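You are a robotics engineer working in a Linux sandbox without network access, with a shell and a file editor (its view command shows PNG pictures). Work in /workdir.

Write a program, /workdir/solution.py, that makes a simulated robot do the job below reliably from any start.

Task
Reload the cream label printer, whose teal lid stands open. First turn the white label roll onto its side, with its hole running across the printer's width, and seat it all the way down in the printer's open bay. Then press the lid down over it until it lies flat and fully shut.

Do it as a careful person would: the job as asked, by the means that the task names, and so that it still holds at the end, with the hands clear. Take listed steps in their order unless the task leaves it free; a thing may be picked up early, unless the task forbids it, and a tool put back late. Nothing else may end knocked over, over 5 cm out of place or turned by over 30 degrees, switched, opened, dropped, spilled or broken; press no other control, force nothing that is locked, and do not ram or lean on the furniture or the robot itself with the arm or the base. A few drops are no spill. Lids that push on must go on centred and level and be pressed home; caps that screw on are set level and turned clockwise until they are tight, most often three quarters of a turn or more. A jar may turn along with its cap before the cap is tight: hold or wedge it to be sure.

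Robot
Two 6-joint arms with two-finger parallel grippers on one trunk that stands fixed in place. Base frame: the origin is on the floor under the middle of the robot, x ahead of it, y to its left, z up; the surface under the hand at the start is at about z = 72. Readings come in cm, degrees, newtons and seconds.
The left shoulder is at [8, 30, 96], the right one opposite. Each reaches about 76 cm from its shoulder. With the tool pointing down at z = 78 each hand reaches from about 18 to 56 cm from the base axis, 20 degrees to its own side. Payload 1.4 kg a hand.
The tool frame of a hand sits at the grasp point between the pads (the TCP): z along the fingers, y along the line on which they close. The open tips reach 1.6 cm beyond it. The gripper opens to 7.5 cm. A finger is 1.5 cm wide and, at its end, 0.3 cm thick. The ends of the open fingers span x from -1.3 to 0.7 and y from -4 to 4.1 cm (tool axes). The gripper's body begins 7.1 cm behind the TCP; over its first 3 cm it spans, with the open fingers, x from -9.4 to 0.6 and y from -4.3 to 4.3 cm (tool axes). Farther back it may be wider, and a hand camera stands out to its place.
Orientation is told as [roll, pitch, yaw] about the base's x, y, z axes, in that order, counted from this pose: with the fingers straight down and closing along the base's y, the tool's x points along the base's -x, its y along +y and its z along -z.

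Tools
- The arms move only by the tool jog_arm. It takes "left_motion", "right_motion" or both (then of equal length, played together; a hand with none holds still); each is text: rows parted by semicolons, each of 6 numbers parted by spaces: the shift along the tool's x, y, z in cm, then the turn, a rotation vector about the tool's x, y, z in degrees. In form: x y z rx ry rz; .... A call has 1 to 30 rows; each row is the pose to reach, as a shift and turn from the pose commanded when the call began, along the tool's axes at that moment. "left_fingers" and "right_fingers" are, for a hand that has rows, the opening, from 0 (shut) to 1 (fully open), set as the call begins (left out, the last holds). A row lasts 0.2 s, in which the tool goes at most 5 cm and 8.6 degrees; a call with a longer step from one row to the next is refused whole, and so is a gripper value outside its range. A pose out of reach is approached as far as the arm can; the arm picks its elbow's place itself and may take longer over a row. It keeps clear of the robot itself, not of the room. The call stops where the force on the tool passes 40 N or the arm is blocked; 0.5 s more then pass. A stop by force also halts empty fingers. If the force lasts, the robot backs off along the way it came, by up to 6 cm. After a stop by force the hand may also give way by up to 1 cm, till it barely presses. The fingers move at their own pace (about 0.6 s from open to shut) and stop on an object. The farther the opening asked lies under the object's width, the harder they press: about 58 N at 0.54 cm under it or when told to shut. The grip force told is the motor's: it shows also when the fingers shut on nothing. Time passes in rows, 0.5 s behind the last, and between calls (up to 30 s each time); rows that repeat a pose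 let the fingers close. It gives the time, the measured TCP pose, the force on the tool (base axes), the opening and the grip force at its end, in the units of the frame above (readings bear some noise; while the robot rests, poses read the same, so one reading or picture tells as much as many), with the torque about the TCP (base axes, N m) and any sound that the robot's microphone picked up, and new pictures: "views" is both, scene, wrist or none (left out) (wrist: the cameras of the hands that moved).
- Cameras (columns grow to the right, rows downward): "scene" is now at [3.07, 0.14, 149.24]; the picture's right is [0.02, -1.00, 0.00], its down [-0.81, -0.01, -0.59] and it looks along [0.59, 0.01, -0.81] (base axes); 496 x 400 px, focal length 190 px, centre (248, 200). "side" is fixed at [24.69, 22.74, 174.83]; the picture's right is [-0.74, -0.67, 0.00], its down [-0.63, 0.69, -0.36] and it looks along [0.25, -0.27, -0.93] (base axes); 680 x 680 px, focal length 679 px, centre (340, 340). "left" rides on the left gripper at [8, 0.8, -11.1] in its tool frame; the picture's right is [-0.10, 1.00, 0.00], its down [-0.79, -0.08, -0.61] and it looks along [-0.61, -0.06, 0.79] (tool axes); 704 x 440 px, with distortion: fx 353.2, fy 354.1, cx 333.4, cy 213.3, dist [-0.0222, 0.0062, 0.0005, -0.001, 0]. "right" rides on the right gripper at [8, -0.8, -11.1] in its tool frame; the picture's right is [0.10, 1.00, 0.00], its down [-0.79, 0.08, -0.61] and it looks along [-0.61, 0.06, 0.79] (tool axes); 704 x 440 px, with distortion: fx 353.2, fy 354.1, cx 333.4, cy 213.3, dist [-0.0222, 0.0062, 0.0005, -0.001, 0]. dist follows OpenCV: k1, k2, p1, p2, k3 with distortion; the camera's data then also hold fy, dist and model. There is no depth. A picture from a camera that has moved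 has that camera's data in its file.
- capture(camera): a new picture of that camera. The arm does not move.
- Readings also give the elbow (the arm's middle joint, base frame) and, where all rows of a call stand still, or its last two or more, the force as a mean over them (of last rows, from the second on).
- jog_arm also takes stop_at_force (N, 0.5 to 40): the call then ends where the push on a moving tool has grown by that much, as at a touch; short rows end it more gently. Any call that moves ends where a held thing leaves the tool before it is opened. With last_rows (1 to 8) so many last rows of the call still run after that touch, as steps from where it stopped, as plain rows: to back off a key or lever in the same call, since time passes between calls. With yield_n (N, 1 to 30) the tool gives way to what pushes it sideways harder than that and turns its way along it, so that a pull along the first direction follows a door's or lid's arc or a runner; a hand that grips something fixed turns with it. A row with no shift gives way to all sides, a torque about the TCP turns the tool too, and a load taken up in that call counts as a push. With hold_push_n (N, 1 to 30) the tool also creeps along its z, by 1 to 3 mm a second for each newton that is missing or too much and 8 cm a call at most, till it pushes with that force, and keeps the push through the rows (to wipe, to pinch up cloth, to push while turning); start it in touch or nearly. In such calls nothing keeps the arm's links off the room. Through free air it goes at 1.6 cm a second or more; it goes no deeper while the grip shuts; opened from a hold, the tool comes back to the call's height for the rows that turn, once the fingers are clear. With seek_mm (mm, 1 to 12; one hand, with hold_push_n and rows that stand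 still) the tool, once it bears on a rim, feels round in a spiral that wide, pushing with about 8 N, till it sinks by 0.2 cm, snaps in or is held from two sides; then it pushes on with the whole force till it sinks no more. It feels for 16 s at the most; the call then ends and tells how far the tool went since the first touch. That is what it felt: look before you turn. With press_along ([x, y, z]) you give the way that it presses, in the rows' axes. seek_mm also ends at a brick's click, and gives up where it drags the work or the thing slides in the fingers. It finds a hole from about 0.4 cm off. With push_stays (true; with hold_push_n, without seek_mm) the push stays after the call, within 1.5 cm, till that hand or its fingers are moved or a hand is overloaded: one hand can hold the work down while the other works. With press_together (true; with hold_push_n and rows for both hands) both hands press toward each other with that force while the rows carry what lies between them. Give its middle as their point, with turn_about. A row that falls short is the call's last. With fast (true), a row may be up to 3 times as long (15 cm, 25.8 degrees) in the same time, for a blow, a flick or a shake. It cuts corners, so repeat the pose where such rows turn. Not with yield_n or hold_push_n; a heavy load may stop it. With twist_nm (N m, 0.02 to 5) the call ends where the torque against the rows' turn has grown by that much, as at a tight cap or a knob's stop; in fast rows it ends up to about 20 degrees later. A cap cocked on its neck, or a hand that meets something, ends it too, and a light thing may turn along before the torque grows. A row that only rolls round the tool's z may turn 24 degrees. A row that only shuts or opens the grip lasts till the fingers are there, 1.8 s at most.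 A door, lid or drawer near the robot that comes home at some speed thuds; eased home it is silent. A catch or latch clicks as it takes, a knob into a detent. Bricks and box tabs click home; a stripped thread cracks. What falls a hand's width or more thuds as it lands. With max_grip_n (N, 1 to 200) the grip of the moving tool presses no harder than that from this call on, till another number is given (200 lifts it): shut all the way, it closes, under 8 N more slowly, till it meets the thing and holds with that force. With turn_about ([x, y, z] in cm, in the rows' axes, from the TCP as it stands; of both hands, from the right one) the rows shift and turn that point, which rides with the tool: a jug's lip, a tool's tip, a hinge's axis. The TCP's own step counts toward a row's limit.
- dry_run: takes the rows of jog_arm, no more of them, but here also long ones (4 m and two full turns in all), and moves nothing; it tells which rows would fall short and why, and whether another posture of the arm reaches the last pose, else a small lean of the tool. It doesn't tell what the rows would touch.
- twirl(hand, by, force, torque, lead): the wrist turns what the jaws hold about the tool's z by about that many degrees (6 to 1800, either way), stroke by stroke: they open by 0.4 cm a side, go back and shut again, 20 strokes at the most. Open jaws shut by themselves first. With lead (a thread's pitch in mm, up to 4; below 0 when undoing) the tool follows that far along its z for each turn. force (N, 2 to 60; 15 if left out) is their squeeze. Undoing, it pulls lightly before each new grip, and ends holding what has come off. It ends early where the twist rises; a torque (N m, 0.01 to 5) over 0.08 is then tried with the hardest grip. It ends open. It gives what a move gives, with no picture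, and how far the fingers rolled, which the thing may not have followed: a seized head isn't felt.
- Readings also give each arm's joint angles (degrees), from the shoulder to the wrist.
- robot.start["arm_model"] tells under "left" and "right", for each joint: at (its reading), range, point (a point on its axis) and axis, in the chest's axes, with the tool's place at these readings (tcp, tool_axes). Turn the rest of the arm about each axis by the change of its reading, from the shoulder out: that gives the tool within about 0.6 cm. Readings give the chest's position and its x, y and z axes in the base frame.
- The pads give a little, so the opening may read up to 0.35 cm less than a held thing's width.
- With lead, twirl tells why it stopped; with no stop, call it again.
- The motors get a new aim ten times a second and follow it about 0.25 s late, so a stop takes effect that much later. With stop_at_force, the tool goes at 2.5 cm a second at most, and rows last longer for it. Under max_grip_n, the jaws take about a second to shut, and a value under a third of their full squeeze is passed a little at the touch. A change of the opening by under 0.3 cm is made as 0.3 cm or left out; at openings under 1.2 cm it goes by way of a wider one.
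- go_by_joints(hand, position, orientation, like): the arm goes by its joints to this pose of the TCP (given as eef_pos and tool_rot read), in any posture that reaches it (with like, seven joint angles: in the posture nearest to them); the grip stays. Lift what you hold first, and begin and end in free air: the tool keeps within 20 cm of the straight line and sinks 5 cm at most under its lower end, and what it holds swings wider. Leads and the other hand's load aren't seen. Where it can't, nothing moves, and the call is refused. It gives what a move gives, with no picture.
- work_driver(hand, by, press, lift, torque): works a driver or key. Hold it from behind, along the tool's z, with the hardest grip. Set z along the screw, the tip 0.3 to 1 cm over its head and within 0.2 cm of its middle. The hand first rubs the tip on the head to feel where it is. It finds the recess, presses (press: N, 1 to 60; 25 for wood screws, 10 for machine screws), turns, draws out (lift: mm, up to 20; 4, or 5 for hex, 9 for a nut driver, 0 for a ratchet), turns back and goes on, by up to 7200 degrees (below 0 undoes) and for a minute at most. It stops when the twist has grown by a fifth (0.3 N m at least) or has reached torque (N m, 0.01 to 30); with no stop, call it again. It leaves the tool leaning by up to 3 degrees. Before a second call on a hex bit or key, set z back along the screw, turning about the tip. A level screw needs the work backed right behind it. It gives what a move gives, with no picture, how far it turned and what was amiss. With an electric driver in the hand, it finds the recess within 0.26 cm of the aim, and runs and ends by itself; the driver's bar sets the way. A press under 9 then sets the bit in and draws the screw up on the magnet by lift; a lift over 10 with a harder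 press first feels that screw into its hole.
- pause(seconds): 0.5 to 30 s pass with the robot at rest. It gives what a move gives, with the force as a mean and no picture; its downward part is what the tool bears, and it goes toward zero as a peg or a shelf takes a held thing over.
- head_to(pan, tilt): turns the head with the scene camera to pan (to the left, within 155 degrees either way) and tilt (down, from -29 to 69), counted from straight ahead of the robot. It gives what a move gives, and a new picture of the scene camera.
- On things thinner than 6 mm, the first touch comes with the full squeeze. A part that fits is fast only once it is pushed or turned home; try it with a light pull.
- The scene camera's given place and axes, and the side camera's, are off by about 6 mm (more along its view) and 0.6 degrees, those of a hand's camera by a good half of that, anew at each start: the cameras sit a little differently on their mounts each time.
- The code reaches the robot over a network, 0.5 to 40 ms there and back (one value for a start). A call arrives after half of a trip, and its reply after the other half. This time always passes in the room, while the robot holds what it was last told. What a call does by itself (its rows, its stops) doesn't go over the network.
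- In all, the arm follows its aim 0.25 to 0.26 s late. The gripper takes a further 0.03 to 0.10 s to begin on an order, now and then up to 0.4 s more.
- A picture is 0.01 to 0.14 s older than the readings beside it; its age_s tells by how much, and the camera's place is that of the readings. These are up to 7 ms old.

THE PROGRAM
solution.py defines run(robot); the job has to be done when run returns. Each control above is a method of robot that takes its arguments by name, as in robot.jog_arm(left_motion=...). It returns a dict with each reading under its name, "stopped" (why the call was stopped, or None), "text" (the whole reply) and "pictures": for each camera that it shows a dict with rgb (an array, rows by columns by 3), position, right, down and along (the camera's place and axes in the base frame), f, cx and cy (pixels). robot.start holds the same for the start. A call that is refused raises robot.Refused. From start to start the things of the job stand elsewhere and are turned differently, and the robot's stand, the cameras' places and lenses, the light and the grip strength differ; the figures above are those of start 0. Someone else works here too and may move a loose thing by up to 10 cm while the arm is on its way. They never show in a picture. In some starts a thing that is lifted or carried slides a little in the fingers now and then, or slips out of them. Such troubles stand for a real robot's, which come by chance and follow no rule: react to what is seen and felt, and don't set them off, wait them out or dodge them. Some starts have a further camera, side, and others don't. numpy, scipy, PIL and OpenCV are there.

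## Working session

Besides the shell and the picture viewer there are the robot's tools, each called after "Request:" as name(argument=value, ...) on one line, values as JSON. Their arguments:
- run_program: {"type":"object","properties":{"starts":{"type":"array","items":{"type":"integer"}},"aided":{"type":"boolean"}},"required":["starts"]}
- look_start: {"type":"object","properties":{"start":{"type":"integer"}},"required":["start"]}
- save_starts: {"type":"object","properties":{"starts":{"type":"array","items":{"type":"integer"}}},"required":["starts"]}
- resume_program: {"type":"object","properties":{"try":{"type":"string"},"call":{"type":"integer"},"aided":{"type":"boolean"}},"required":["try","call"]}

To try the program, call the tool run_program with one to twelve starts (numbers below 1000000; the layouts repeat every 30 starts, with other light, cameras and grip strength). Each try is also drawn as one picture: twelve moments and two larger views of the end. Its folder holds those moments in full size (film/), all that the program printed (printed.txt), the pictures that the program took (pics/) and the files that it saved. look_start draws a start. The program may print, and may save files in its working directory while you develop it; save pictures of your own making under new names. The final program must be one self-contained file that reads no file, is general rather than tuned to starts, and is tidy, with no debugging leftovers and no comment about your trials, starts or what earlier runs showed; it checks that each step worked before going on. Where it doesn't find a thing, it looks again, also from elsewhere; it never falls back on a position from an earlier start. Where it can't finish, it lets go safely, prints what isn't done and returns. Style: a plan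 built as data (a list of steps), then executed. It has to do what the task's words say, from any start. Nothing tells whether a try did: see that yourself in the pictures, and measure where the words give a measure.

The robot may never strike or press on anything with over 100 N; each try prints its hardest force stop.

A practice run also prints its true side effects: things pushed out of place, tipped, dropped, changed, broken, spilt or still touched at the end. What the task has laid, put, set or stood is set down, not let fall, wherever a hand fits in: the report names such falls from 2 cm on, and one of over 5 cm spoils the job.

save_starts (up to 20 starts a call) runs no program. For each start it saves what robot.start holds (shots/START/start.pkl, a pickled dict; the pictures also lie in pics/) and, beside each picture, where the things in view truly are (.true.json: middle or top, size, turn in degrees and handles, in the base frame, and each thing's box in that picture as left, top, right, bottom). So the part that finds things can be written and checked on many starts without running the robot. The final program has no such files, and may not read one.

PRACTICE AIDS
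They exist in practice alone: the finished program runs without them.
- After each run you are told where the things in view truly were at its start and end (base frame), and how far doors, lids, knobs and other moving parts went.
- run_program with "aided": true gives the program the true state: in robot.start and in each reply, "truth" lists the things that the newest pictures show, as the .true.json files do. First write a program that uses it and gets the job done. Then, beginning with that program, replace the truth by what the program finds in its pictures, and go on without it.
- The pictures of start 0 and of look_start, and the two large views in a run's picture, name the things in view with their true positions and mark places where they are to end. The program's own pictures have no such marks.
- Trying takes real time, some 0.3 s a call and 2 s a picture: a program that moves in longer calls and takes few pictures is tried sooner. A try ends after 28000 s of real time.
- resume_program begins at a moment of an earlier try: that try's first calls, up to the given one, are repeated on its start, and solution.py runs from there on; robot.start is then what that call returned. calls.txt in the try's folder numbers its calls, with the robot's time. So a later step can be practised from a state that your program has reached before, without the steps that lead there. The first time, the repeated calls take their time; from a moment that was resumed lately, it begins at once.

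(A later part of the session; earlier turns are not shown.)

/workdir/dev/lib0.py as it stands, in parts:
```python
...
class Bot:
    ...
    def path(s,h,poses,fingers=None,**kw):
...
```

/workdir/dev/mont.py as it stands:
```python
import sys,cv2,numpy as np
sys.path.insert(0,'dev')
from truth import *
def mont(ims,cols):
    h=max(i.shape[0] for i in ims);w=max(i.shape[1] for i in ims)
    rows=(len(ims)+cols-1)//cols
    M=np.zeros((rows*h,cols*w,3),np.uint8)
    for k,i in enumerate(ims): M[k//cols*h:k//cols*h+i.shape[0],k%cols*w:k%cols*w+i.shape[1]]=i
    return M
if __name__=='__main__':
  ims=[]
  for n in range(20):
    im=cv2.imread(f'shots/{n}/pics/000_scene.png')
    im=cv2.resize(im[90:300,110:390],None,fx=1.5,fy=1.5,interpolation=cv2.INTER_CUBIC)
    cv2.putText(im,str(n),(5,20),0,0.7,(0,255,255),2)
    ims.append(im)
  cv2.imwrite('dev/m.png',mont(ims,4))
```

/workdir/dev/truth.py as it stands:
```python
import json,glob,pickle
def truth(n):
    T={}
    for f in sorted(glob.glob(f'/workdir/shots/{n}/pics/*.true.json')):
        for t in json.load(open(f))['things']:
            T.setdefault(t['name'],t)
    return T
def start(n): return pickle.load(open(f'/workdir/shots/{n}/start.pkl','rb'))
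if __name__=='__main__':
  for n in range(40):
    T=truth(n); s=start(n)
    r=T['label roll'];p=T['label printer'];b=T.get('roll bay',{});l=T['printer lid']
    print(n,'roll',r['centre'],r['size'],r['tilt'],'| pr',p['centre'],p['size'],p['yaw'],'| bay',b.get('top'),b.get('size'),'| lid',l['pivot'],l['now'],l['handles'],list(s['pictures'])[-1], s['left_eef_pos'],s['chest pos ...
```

```bash
cd /workdir; ls runs/011_start3 | head -5; find runs/011_start3 -name trace.txt | xargs cat | cut -c1-190
```

```text
calls.txt
film
film.png
fit000.jpg
fit001.jpg
== find the printer call 0 t 0.0
   w 7.5 7.5 twist [0. 0. 0.] [0. 0. 0.]
== find the roll call 1 t 0.0
   locate #0 roll_edges share 0.95 at [ 42.57 -14.34  75.71] moved [ 0.57 -0.84  0.11 -0.92  0.85  0.  ] true [42.9, -13.8, 75.6] 156.0 0
   w 7.5 7.5 twist [0. 0. 0.] [-0.17 -1.24  0.  ]
== take the roll by its wall call 6 t 6.4
   locate #1 roll_edges share 0.94 at [ 42.7  -13.99  75.79] moved [-0.08  0.13  0.04  0.09  0.05 -0.  ] true [42.9, -13.8, 75.6] 156.0 0
   lower left -0.07 calls 2 err [-0.01  0.01  0.07  0.13 -0.12  0.27] lag [-0.15 -0.08 -0.51]
   locate #2 roll_edges share 0.96 at [ 42.7  -14.02  75.8 ] moved [-0.   -0.02  0.   -0.06  0.1  -0.  ] true [42.9, -13.8, 75.6] 156.0 0
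   lower left 0.99 calls 5 err [ 0.04  0.11 -0.99  0.12 -0.24  0.07] lag [ 0.22  0.21 -1.42]
   SETBACK a finger came down on the roll call 18
   w 7.5 5.29 twist [0. 0. 0.] [-0.05 -1.34  0.  ]
== find the roll call 21 t 21.2
   locate #3 roll_edges share 0.93 at [ 42.92 -14.19  75.81] moved [ 0.21 -0.17  0.01 -0.07 -0.25  0.  ] true [42.9, -13.8, 75.6] 156.0 0
   w 7.5 7.5 twist [0. 0. 0.] [-0.26 -1.18  0.  ]
== take the roll by its wall call 24 t 22.8
   locate #4 roll_edges share 0.93 at [ 42.66 -13.98  75.77] moved [-0.2   0.19 -0.03  0.07  0.1  -0.  ] true [42.9, -13.8, 75.6] 156.0 0
   lower left 0.07 calls 2 err [-0.14 -0.06 -0.07  0.1  -0.03  0.04] lag [-0.32 -0.1  -0.53]
   locate #5 roll_edges share 0.97 at [ 42.67 -13.94  75.8 ] moved [-0.    0.05  0.03 -0.09  0.07 -0.  ] true [42.9, -13.8, 75.6] 156.0 0
   lower left -0.02 calls 5 err [ 0.14  0.08  0.02  0.11 -0.26  0.04] lag [ 0.04  0.13 -0.32]
   locate #6 roll_edges share 0.96 at [ 42.39 -13.6   75.8 ] moved [-0.51  0.3  -0.01  0.23  0.62  0.  ] true [42.6, -13.5, 75.6] 155.0 0
   w 7.5 3.22 twist [0. 0. 0.] [-0.17 -1.33  0.  ]
== lay the roll on its side call 37 t 34.4
   locate #7 roll_edges share 0.97 at [36.75 -9.94 77.48] moved [-0.33  0.05 -0.12  1.46  4.4  -0.08] true [36.8, -9.8, 77.2] 99.0 6
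   locate #8 roll_edges share 0.94 at [37.21 -9.8  78.74] moved [-0.02 -0.01  0.01  0.02  0.01  0.12] true [36.7, -9.7, 79.0] 146.0 81
   lower left 2.12 calls 7 err [-0.06 -0.06 -2.12 -0.46  1.37 -0.39] lag [-0.15 -0.04 -0.11]
   locate #9 roll_edges share 0.84 at [37.12 -9.61 75.72] moved [-0.1   0.07 -0.43  7.24 -1.83  0.8 ] true [36.6, -9.7, 76.0] 168.0 90
   locate #10 roll_edges share 0.86 at [37.14 -9.59 75.72] moved [ 0.02  0.02 -0.    0.05 -0.02 -0.16] true [36.7, -9.7, 76.0] 168.0 90
   w 7.5 4.81 twist [0. 0. 0.] [-0.17 -1.33  0.  ]
== find the bay call 54 t 56.8
   locate #11 printer_edges share 0.50 at [48.74  7.86 70.89] moved [-1.47  0.69 -1.11  0.39  0.54  4.45] true [51.0, 7.0, 76.2] -90.0 0
   SETBACK the printer isn't where it was call 56
   w 7.5 4.81 twist [0. 0. 0.] [-0.17 -1.33  0.  ]
== find the printer call 58 t 63.2
   w 7.5 5.22 twist [0. 0. 0.] [-0.17 -1.33  0.  ]
== find the roll call 61 t 66.5
   locate #12 roll_edges share 0.99 at [36.72 -8.01 74.72] moved [-0.43  1.58 -1.28 -0.01  0.    3.31] true [37.0, -9.8, 76.0] 167.0 90
   w 7.5 5.22 twist [-0.01  0.    0.  ] [-0.17 -1.33  0.  ]
== find the bay call 64 t 71.0
   locate #13 printer_edges share 0.89 at [49.46  7.89 70.88] moved [-0.76  0.71 -1.12 -0.66  4.91  2.78] true [51.0, 7.0, 76.2] -90.0 0
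   locate #14 printer_edges share 0.97 at [51.5   7.97 71.3 ] moved [ 0.17  0.22 -0.28  0.22 -0.12 -0.13] true [51.0, 7.0, 76.2] -90.0 0
   w 7.5 5.22 twist [ 0.09 -4.8   2.63] [-0.17 -1.33  0.  ]
== check that the roll lies on its side call 68 t 75.3
   locate #15 roll_edges share 0.98 at [37.8  -8.26 75.53] moved [ 1.09 -0.25  0.81  1.27 -0.24 -2.  ] true [37.0, -9.8, 76.0] 167.0 90
   w 7.5 5.22 twist [ 1.25 -4.74  2.06] [-0.17 -1.33  0.  ]
== take the roll by its ends call 71 t 78.4
   locate #16 roll_edges share 0.98 at [37.74 -8.55 75.53] moved [-0.01 -0.04  0.01 -0.68  0.15 -0.15] true [37.0, -9.8, 76.0] 167.0 90
   lower left 0.02 calls 9 err [ 0.01 -0.04 -0.02  0.12  0.15 -0.03] lag [-0.02  0.19 -0.64]
   locate #17 roll_edges share 0.97 at [37.62 -8.52 75.5 ] moved [-0.15 -0.08 -0.03 -0.06  0.02  0.09] true [37.0, -9.8, 76.0] 167.0 90
   lower left 0.01 calls 19 err [-0.02  0.06 -0.01  0.03 -0.04  0.16] lag [-0.19  0.14 -0.64]
   locate #18 roll_edges share 0.99 at [37.38 -8.51 75.46] moved [-0.24  0.   -0.03 -0.03 -0.02 -0.02] true [36.8, -9.8, 76.0] 167.0 90
   w 7.18 5.22 twist [ 0.57 -4.76  2.39] [-0.17 -1.33  0.  ]
== lower the roll into the bay call 106 t 110.4
   locate #19 roll_edges share 0.96 at [36.74 -7.51 86.27] moved [ 0.   -0.    0.   -0.04 -0.01 -0.06] true [36.2, -8.8, 86.6] 175.0 93
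   locate #20 roll_edges share 0.99 at [57.5   7.44 87.72] moved [-0.01  0.    0.01 -0.01  0.02  0.1 ] true [57.4, 6.4, 88.3] 179.0 90
   locate #21 printer_edges share 0.98 at [51.49  7.67 70.95] moved [ 0.02 -0.24 -0.35 -1.21 -0.54  0.17] true [51.0, 7.0, 76.2] -90.0 0
   lower left -0.09 calls 11 err [ 0.01  0.01  0.09  0.04 -0.02  0.1 ] lag [ 1.72  1.28 -0.28]
   locate #22 roll_edges share 0.92 at [56.78  8.09 84.11] moved [-0.01  0.01 -0.    0.16 -0.06 -0.02] true [56.4, 7.2, 84.5] -180.0 90
   locate #23 printer_edges share 0.94 at [51.47  7.89 71.31] moved [ 0.17 -0.24  0.3   0.03 -0.08 -0.42] true [51.0, 7.0, 76.2] -90.0 0
   lower left 0.06 calls 9 err [ 0.05 -0.02 -0.06  0.01 -0.2  -0.26] lag [ 1.69  1.09 -0.04]
   locate #24 roll_edges share 0.56 at [57.25  7.99 80.65] moved [ 0.38  0.16  0.28  4.75 -0.01  1.62] true [56.6, 7.1, 80.3] 180.0 90
   locate #25 printer_edges share 0.88 at [51.42  7.76 71.37] moved [-0.03 -0.08  0.06  0.15  0.06 -0.07] true [51.0, 7.0, 76.2] -90.0 0
   lower left 0.08 calls 6 err [ 0.1  -0.05 -0.08 -0.37  0.08  0.18] lag [2.21 0.69 0.78]
   w 7.5 5.22 twist [-0.47 -4.21  2.59] [-0.17 -1.33  0.  ]
== check that the roll is seated call 142 t 146.4
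   locate #26 printer_edges share 0.84 at [51.11  7.82 71.52] moved [-0.32  0.1   0.15  0.33  0.64  0.38] true [51.0, 7.0, 76.2] -90.0 0
   locate #27 outline share 1.00 at [56.51  7.44 76.97] moved [-0.32 -0.23  0.22  0.01  0.   -2.12] true [56.3, 6.8, 77.2] 178.0 90
   w 7.5 5.22 twist [-0.03 -4.84  2.87] [-0.17 -1.33  0.  ]
== swing the lid down call 144 t 148.0
   w 0.0 5.22 twist [-0.03 -4.84  2.87] [-0.17 -1.33  0.  ]
== press the lid shut call 148 t 161.4
   lower left -0.20 calls 9 err [ 0.02 -0.03  0.2  -0.13 -0.11  0.03] lag [ 0.74  1.47 -1.29]
   w 0.0 5.22 twist [-0.03 -4.84  2.87] [-0.17 -1.33  0.  ]
== check that the lid lies flat call 161 t 177.3
   locate #28 <lambda> share 0.96 at [51.57  7.74 71.81] moved [ 0.24  0.05  0.26 -0.1  -1.61 -0.24] true [51.0, 7.0, 76.2] -90.0 0
   SETBACK the lid doesn't lie flat call 163
   w 7.45 5.22 twist [-0.21 -3.24  2.62] [-0.17 -1.33  0.  ]
== swing the lid down call 165 t 181.9
   w 0.0 5.22 twist [-0.21 -3.24  2.62] [-0.17 -1.33  0.  ]
== press the lid shut call 169 t 195.3
   lower left 0.09 calls 9 err [-0.08  0.01 -0.09  0.02  0.17 -0.08] lag [ 0.63  1.65 -1.52]
   w 0.0 5.22 twist [-0.21 -3.24  2.62] [-0.17 -1.33  0.  ]
== check that the lid lies flat call 183 t 212.2
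   locate #29 <lambda> share 0.96 at [50.97  7.84 71.39] moved [-0.03  0.01 -0.09  0.11  0.12 -0.05] true [51.0, 7.0, 76.2] -90.0 0
   SETBACK the lid doesn't lie flat call 185
   w 7.5 5.22 twist [-0.11 -3.37  2.54] [-0.17 -1.33  0.  ]
```

```bash
cd /workdir; cat > dev/fits.py <<'E'
import sys,cv2,glob
sys.path.insert(0,'/workdir/dev')
from mont import mont
d=sorted(glob.glob(f'/workdir/runs/{sys.argv[1]}'))[0];cols=int(sys.argv[2]);sc=float(sys.argv[3])
ims=[cv2.resize(cv2.imread(f'{d}/fit{int(n):03d}.jpg'),None,fx=sc,fy=sc,interpolation=cv2.INTER_AREA) for n in sys.argv[4:]]
cv2.imwrite('/workdir/dev/m.png',mont(ims,cols))
E
python3 dev/fits.py 011_start3 3 0.85 2 9 11 13 21 23 24 25 27; ls runs/011_start3/pics | grep png | tr '\n' ' '
```

```text
000_left.png 000_right.png 000_scene.png 000_side.png 001_scene.png 002_scene.png 006_right.png 007_right.png 009_right.png 015_right.png 026_right.png 027_right.png 030_right.png 034_right.png 042_right.png 045_right.png 047_right.png 058_right.png 060_right.png 065_left.png 069_scene.png 071_scene.png 073_left.png 074_left.png 077_left.png 079_left.png 081_left.png 082_left.png 085_left.png 098_left.png 123_left.png 125_left.png 130_left.png 143_left.png 155_left.png 166_left.png 189_left.png 213_left.png 
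```

View /workdir/dev/m.png

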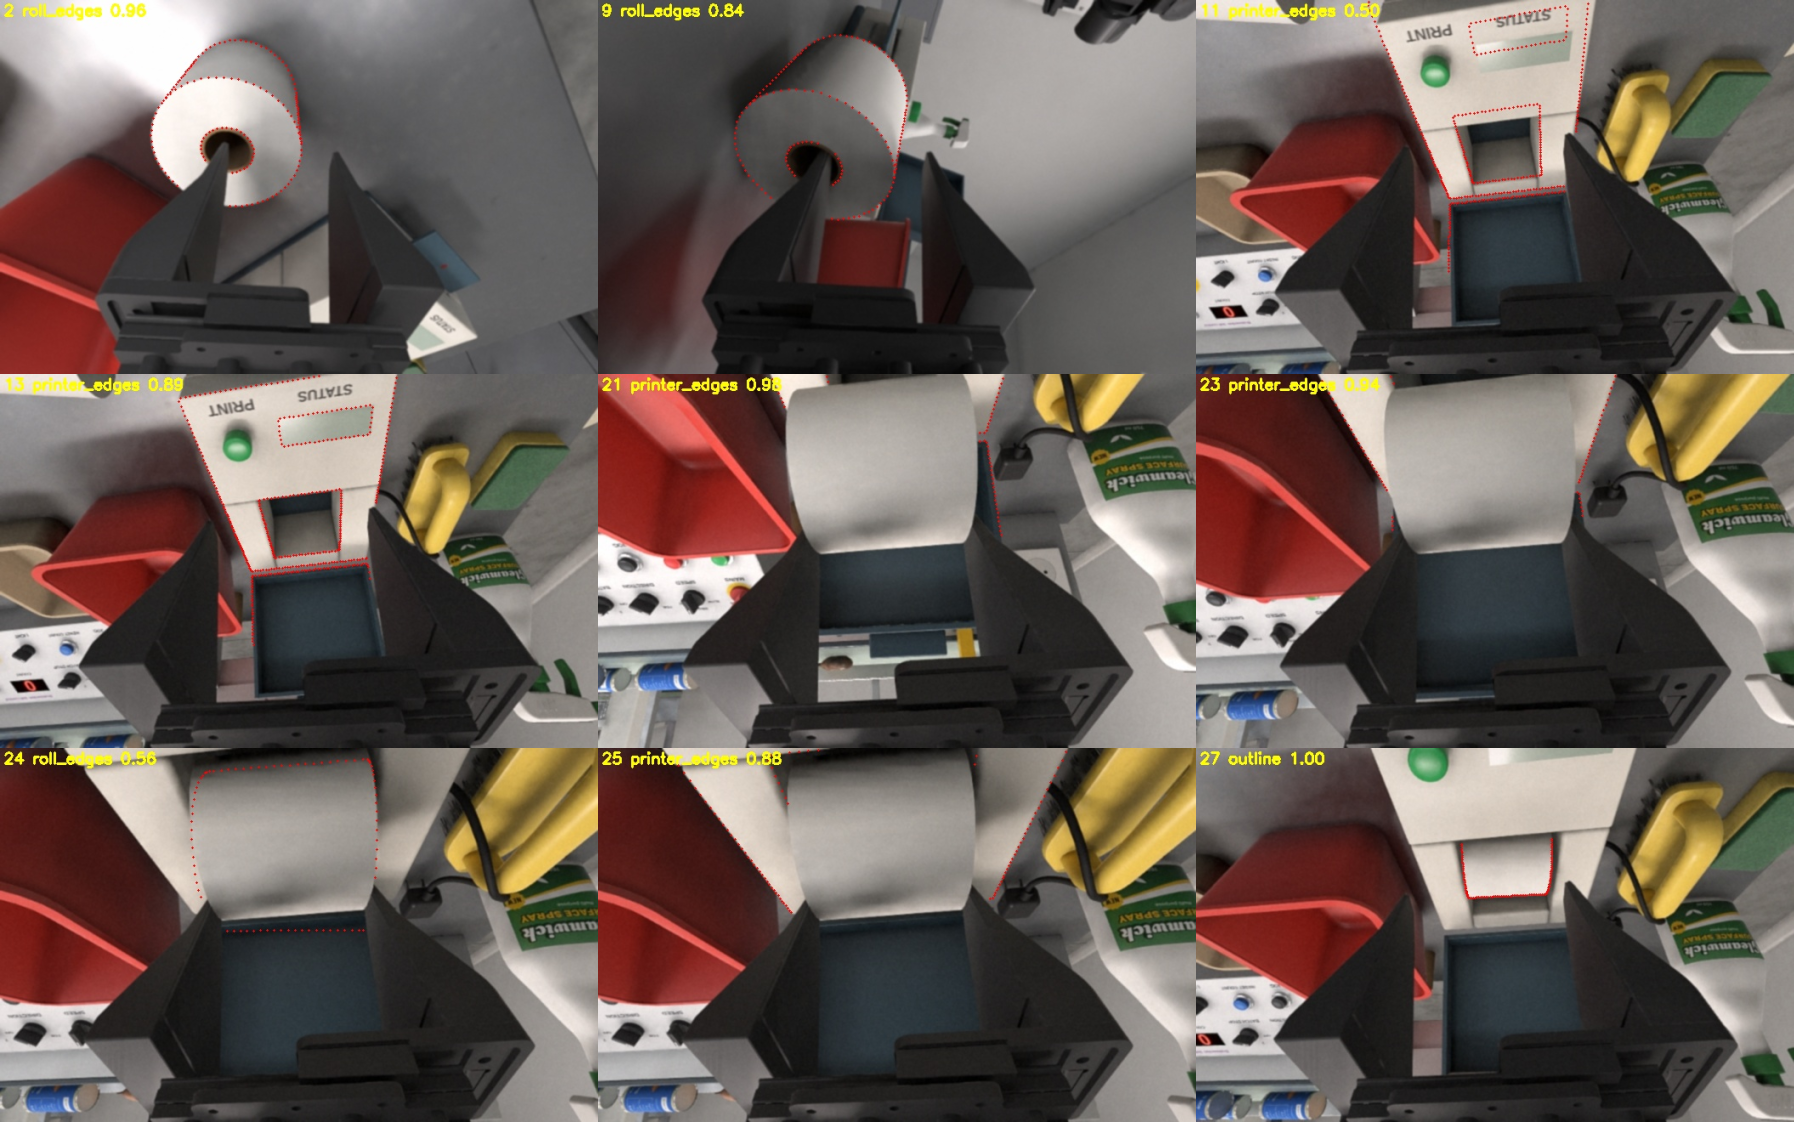

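```bash
cd /workdir; cat > solution.py <<'E'
def run(robot):
    rows=';'.join('%g 0 -6 0 0 0'%(-3*k) for k in range(1,8))
    r=robot.jog_arm(left_motion='0 0 -3 0 0 0;0 0 -6 0 0 0')
    print(r['text'][:200]); 
    rows=';'.join('%g 0 0 0 0 0'%(-2*k) for k in range(1,8))
    r=robot.dry_run(left_motion=rows); print(r.keys(), r['text'][:600])
    r=robot.jog_arm(left_motion=rows)
    print([k for k in r if k not in robot.start], r['stopped'], r['text'][:700])
    r=robot.jog_arm(left_motion='2 0 0 0 0 0;4 0 0 0 0 0'); print(r['left_eef_pos'],r['left_tool_rot'],r['clock'])
    p=r['left_eef_pos']
    r=robot.go_by_joints(hand='left',position=p,orientation=r['left_tool_rot']); print(r['left_eef_pos'],r['left_tool_rot'],r['clock'],r['text'][:200])
E
```

```text
(no output)
```

Request:
run_program(starts=[3], aided=true)

```text
start 3: the program ran to its end; ended at 4 s after 5 calls; force stops 0; side effects: none; picture: runs/012_start3/film.png
truly, at the start (base frame, cm): label roll middle [42.9, -13.8, 75.6], turned 156.0 degrees; roll bay top [56.5, 7.0, 73.2], turned -90.0 degrees; printer lid middle [67.5, 7.0, 87.9], turned to 100.0 degrees (shut 0.0, open 100.0); sponge middle [59.0, 33.0, 73.6]; scrubbing brush middle [60.7, 23.0, 76.2], turned 0.0 degrees; print button middle [44.8, 2.8, 81.4], slid to -0.0 (shut 0.0, open 0.3); pulp punnet middle [65.0, -32.0, 75.2], turned -92.0 degrees; label printer middle [51.0, 7.0, 76.2], turned -90.0 degrees; label printer cord middle [64.2, 20.6, 76.9]; lot card middle [40.0, -55.0, 72.0], turned -90.0 degrees; stamp drawer middle [41.8, -37.0, 59.3], slid to 0.0 (shut 0.0, open 38.0); red cull tub middle [64.5, -13.0, 78.0], turned -90.0 degrees; sweet potato middle [65.0, -52.6, 74.3], turned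 2.0 degrees; label drawer middle [41.8, 9.5, 59.3], slid to 0.0 (shut 0.0, open 38.0); spray bottle middle [75.0, 34.0, 85.5], turned -90.0 degrees; spray bottle trigger middle [75.0, 37.7, 94.5], turned to -0.0 degrees (shut 0.0, open 20.0)
truly, at the end (base frame, cm): label roll middle [42.9, -13.8, 75.6], turned 156.0 degrees; roll bay top [56.5, 7.0, 73.2], turned -90.0 degrees; printer lid middle [67.5, 7.0, 87.9], turned to 100.0 degrees (shut 0.0, open 100.0); scrubbing brush middle [60.7, 23.0, 76.2], turned 0.0 degrees; sponge middle [59.0, 33.0, 73.6]; label printer cord middle [64.2, 20.6, 76.9]; pulp punnet middle [65.0, -32.0, 75.2], turned -92.0 degrees; lot card middle [40.0, -55.0, 72.0], turned -90.0 degrees; stamp drawer middle [41.8, -37.0, 59.3], slid to 0.0 (shut 0.0, open 38.0); print button middle [44.8, 2.8, 81.4], slid to -0.0 (shut 0.0, open 0.3); label printer middle [51.0, 7.0, 76.2], turned -90.0 degrees; red cull tub middle [64.5, -13.0, 78.0], turned -90.0 degrees; spray bottle trigger middle [75.0, 37.7, 94.5], turned to -0.0 degrees (shut 0.0, open 20.0); spray bottle middle [75.0, 34.0, 85.5], turned -90.0 degrees; sweet potato middle [65.0, -52.6, 74.3], turned 2.0 degrees; label printer plug middle [75.0, 21.0, 74.1], turned -90.0 degrees
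truly, parts that move: printer lid turns from 0 (shut) to 100 (open) degrees: 100 at the start, 100 to 100 on the way, 100 at the end; print button slides from 0 (shut) to 3 (open) mm: -0 at the start, -0 to -0 on the way, -0 at the end; stamp drawer slides from 0 (shut) to 380 (open) mm: 0 at the start, 0 to 0 on the way, 0 at the end; label drawer slides from 0 (shut) to 380 (open) mm: 0 at the start, 0 to 0 on the way, 0 at the end; spray bottle trigger turns from 0 (shut) to 20 (open) degrees: -0 at the start, -0 to -0 on the way, -0 at the end
clock: 1.0
left_eef_pos: [39.44, 29.89, 94.72]
left_tool_rot: [0.4, 1.7, -0.6]
left_ft_force: [-0.3, 0.0, -2.2]
left_wrist_torque: [-0.01, -0.06, -0.01]
left_gripper_width: 7.5
left_finger_force: 0.0

dict_keys(['stopped', 'text', 'left hand would fall short', 'truth', 'pictures']) left hand would fall short: row 5, 6, 7 (row 5: joint 4 at its end (1 is at the shoulder); short by 2.1 cm and 0.0 degrees; no clear posture reaches the last pose from here; it does with the tool turned by [11.0, -11.0, 0.0] degrees about the base axes)
['left hand out of reach, approached as far as the arm can', "left joints allow a turn about the tool's z of"] None clock: 2.6
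left_eef_pos: [47.3, 29.9, 95.46]
left_tool_rot: [0.4, -0.2, -0.5]
left_ft_force: [2.3, -0.5, 1.5]
left_wrist_torque: [0.01, 0.05, 0.02]
left_gripper_width: 7.5
left_finger_force: 0.0
left_joint angles: [0.3, 45.8, 0.0, 46.4, 87.7, 90.4, -0.1]
left_elbow: [26.91, 29.89, 114.41]
left hand out of reach, approached as far as the arm can: row 5 (row 5: joint 4 at its end (1 is at the shoulder); short by 2.1 cm and 0.0 degrees)
right_eef_pos: [39.7, -30.36, 88.39]
right_tool_rot: [-0.4, 0.1, 0.0]
right_ft_force: [-0.9, 0.2, -0.2]
right_wrist_torque: [0.0, -0.01, 0.03]
right_gripper_width: 7.5
right_finger_force: 0.0
right_joint angles: [-0.3, 26.9, 0.0, 93.3, 59.9, 90.4, -0.3]
right_el
[43.28, 29.89, 94.7] [0.4, 1.0, -0.5] 3.5
[43.28, 29.92, 94.69] [0.4, 1.0, -0.5] 4.3 clock: 4.3
left_eef_pos: [43.28, 29.92, 94.69]
left_tool_rot: [0.4, 1.0, -0.5]
left_ft_force: [0.8, 0.4, 0.1]
left_wrist_torque: [-0.01, -0.03, -0.04]
left_gripper_width: 7.5
left_finger_force: 0.1
le
```

```bash
cd /workdir; cat runs/011_start0/trace.txt | cut -c1-170 | sed -n '1,200p' | grep -v '^   w'; ls runs/011_start0/fit*|tail -1; cp $(ls runs/011_start0/fit*|tail -1) dev/x.jpg; python3 -c "
import cv2; im=cv2.imread('dev/x.jpg'); cv2.imwrite('dev/m.png',cv2.resize(im,None,fx=1.8,fy=1.8,interpolation=cv2.INTER_CUBIC))"
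```

```text
== find the printer call 0 t 0.0
== find the roll call 1 t 0.0
   locate #0 roll_edges share 0.89 at [38.93 -5.14 75.78] moved [-0.07  0.86  0.18  1.42 -0.13  0.  ] true [39.1, -5.7, 75.6] -168.0 0
== take the roll by its wall call 6 t 6.8
   locate #1 roll_edges share 0.83 at [38.73 -5.35 75.76] moved [-0.17  0.14  0.04 -0.03 -0.44  0.  ] true [39.1, -5.7, 75.6] -168.0 0
   lower left -0.00 calls 3 err [ 0.07 -0.05  0.   -0.01 -0.07  0.19] lag [-0.24 -0.05 -0.55]
   locate #2 roll_edges share 0.89 at [38.65 -5.41 75.74] moved [-0.01 -0.07  0.    0.01  0.23  0.  ] true [39.1, -5.7, 75.6] -168.0 0
   lower left 0.05 calls 6 err [-0.11 -0.18 -0.05 -0.28  0.13 -0.01] lag [-0.32 -0.23 -0.61]
   locate #3 roll_edges share 0.93 at [38.47 -5.12 75.74] moved [-0.35  0.41 -0.06  0.51  0.62  0.  ] true [38.8, -5.4, 75.6] -166.0 0
== lay the roll on its side call 21 t 24.3
   locate #4 roll_edges share 0.91 at [37.63 -4.82 77.98] moved [-0.11  0.02 -0.04  0.73  1.59 -0.  ] true [37.9, -5.2, 77.8] 133.0 1
   locate #5 roll_edges share 0.93 at [38.09 -5.06 78.66] moved [-0.02  0.    0.    0.15 -0.01  0.2 ] true [38.7, -4.8, 78.0] 159.0 80
   lower left 2.89 calls 6 err [-0.   -0.05 -2.89 -0.76  2.   -0.87] lag [-0.25 -0.06 -0.4 ]
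   locate #6 roll_edges share 0.88 at [37.86 -4.75 76.52] moved [-0.18  0.14 -0.42  7.35 -1.03  1.49] true [38.6, -4.5, 76.0] 171.0 90
   locate #7 roll_edges share 0.88 at [37.88 -4.73 76.53] moved [ 0.02  0.01  0.01 -0.02 -0.01 -0.2 ] true [38.6, -4.5, 76.0] 171.0 90
== find the bay call 37 t 46.2
   locate #8 printer_edges share 0.86 at [50.52 11.41 71.66] moved [-0.58 -0.52 -0.34 -1.16  1.55 -0.87] true [51.0, 12.0, 76.2] -90.0 0
   locate #9 printer_edges share 0.93 at [51.34 12.24 71.84] moved [ 0.23  0.28 -0.01  0.14 -0.01  0.2 ] true [51.0, 12.0, 76.2] -90.0 0
== check that the roll lies on its side call 41 t 50.8
   locate #10 roll_edges share 0.98 at [38.48 -4.42 75.99] moved [ 0.6   0.32 -0.01  0.16 -0.02 -1.54] true [38.6, -4.5, 76.0] 171.0 90
== take the roll by its ends call 44 t 53.7
   locate #11 roll_edges share 0.98 at [38.68 -4.41 76.01] moved [ 0.21  0.03  0.02 -0.08  0.01  0.06] true [38.6, -4.5, 76.0] 171.0 90
   lower left 0.04 calls 6 err [ 0.07 -0.04 -0.04 -0.08 -0.05  0.13] lag [-0.03  0.07 -0.6 ]
   locate #12 roll_edges share 0.99 at [38.6  -4.4  76.03] moved [-0.08  0.    0.03 -0.03  0.02  0.01] true [38.6, -4.5, 76.0] 171.0 90
   lower left 0.07 calls 9 err [ 0.07 -0.   -0.07  0.2   0.2   0.17] lag [-0.13  0.11 -0.7 ]
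   locate #13 roll_edges share 0.95 at [38.55 -4.42 76.03] moved [-0.04 -0.01 -0.01 -0.08 -0.   -0.21] true [38.6, -4.5, 76.0] 171.0 90
== lower the roll into the bay call 65 t 72.1
   locate #14 roll_edges share 0.96 at [37.87 -3.47 86.98] moved [-0.   -0.    0.   -0.08  0.03 -0.03] true [37.8, -3.6, 86.7] 173.0 92
   locate #15 roll_edges share 0.94 at [56.75 12.09 86.87] moved [-0.02  0.02  0.01  0.23 -0.02  0.33] true [56.5, 11.8, 86.8] -180.0 90
   locate #16 printer_edges share 0.95 at [51.52 12.29 71.67] moved [ 0.19  0.1  -0.17 -0.13 -0.83  0.1 ] true [51.0, 12.0, 76.2] -90.0 0
   lower left -0.03 calls 4 err [ 0.1  -0.03  0.03 -0.1  -0.2  -0.05] lag [ 0.94 -0.17  2.2 ]
   locate #17 roll_edges share 0.94 at [56.64 12.33 84.9 ] moved [ 0.01 -0.01 -0.01 -0.12 -0.05 -0.23] true [56.5, 12.1, 84.8] 180.0 90
   locate #18 printer_edges share 0.93 at [51.23 12.24 71.81] moved [-0.01 -0.1   0.06  0.06 -0.12 -0.07] true [51.0, 12.0, 76.2] -90.0 0
   lower left 0.05 calls 15 err [-0.04 -0.01 -0.05 -0.01 -0.02 -0.04] lag [ 0.79 -0.43  0.6 ]
   locate #19 roll_edges share 0.90 at [56.74 12.2  80.86] moved [ 0.01  0.   -0.   -0.01  0.01  0.03] true [56.6, 12.0, 80.8] -180.0 90
   locate #20 printer_edges share 0.88 at [51.16 12.18 71.79] moved [-0.04 -0.04 -0.02  0.01  0.26 -0.21] true [51.0, 12.0, 76.2] -90.0 0
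   lower left 0.09 calls 6 err [ 0.07  0.04 -0.09  0.   -0.16  0.02] lag [ 0.76 -0.41  0.48]
== check that the roll is seated call 99 t 105.7
   locate #21 printer_edges share 0.83 at [50.96 11.91 71.85] moved [-0.25 -0.24  0.08 -0.18  0.61 -0.02] true [51.0, 12.0, 76.2] -90.0 0
   locate #22 outline share 1.00 at [56.53 11.94 77.34] moved [-0.13  0.    0.26  0.07 -0.   -0.11] true [56.5, 12.0, 77.2] 180.0 90
== swing the lid down call 101 t 107.2
   !! 104 jog_arm None click 
== press the lid shut call 105 t 120.5
   lower left 1.74 calls 7 err [-0.1   0.03 -1.74  0.19  0.4   0.02] lag [-0.16  0.   -1.82]
== check that the lid lies flat call 116 t 134.4
   locate #23 <lambda> share 0.99 at [51.3  11.91 72.07] moved [ 0.15 -0.06  0.19  0.06 -1.29 -0.16] true [51.0, 12.0, 76.2] -90.0 0
== take the hands away call 118 t 136.2
runs/011_start0/fit023.jpg
```

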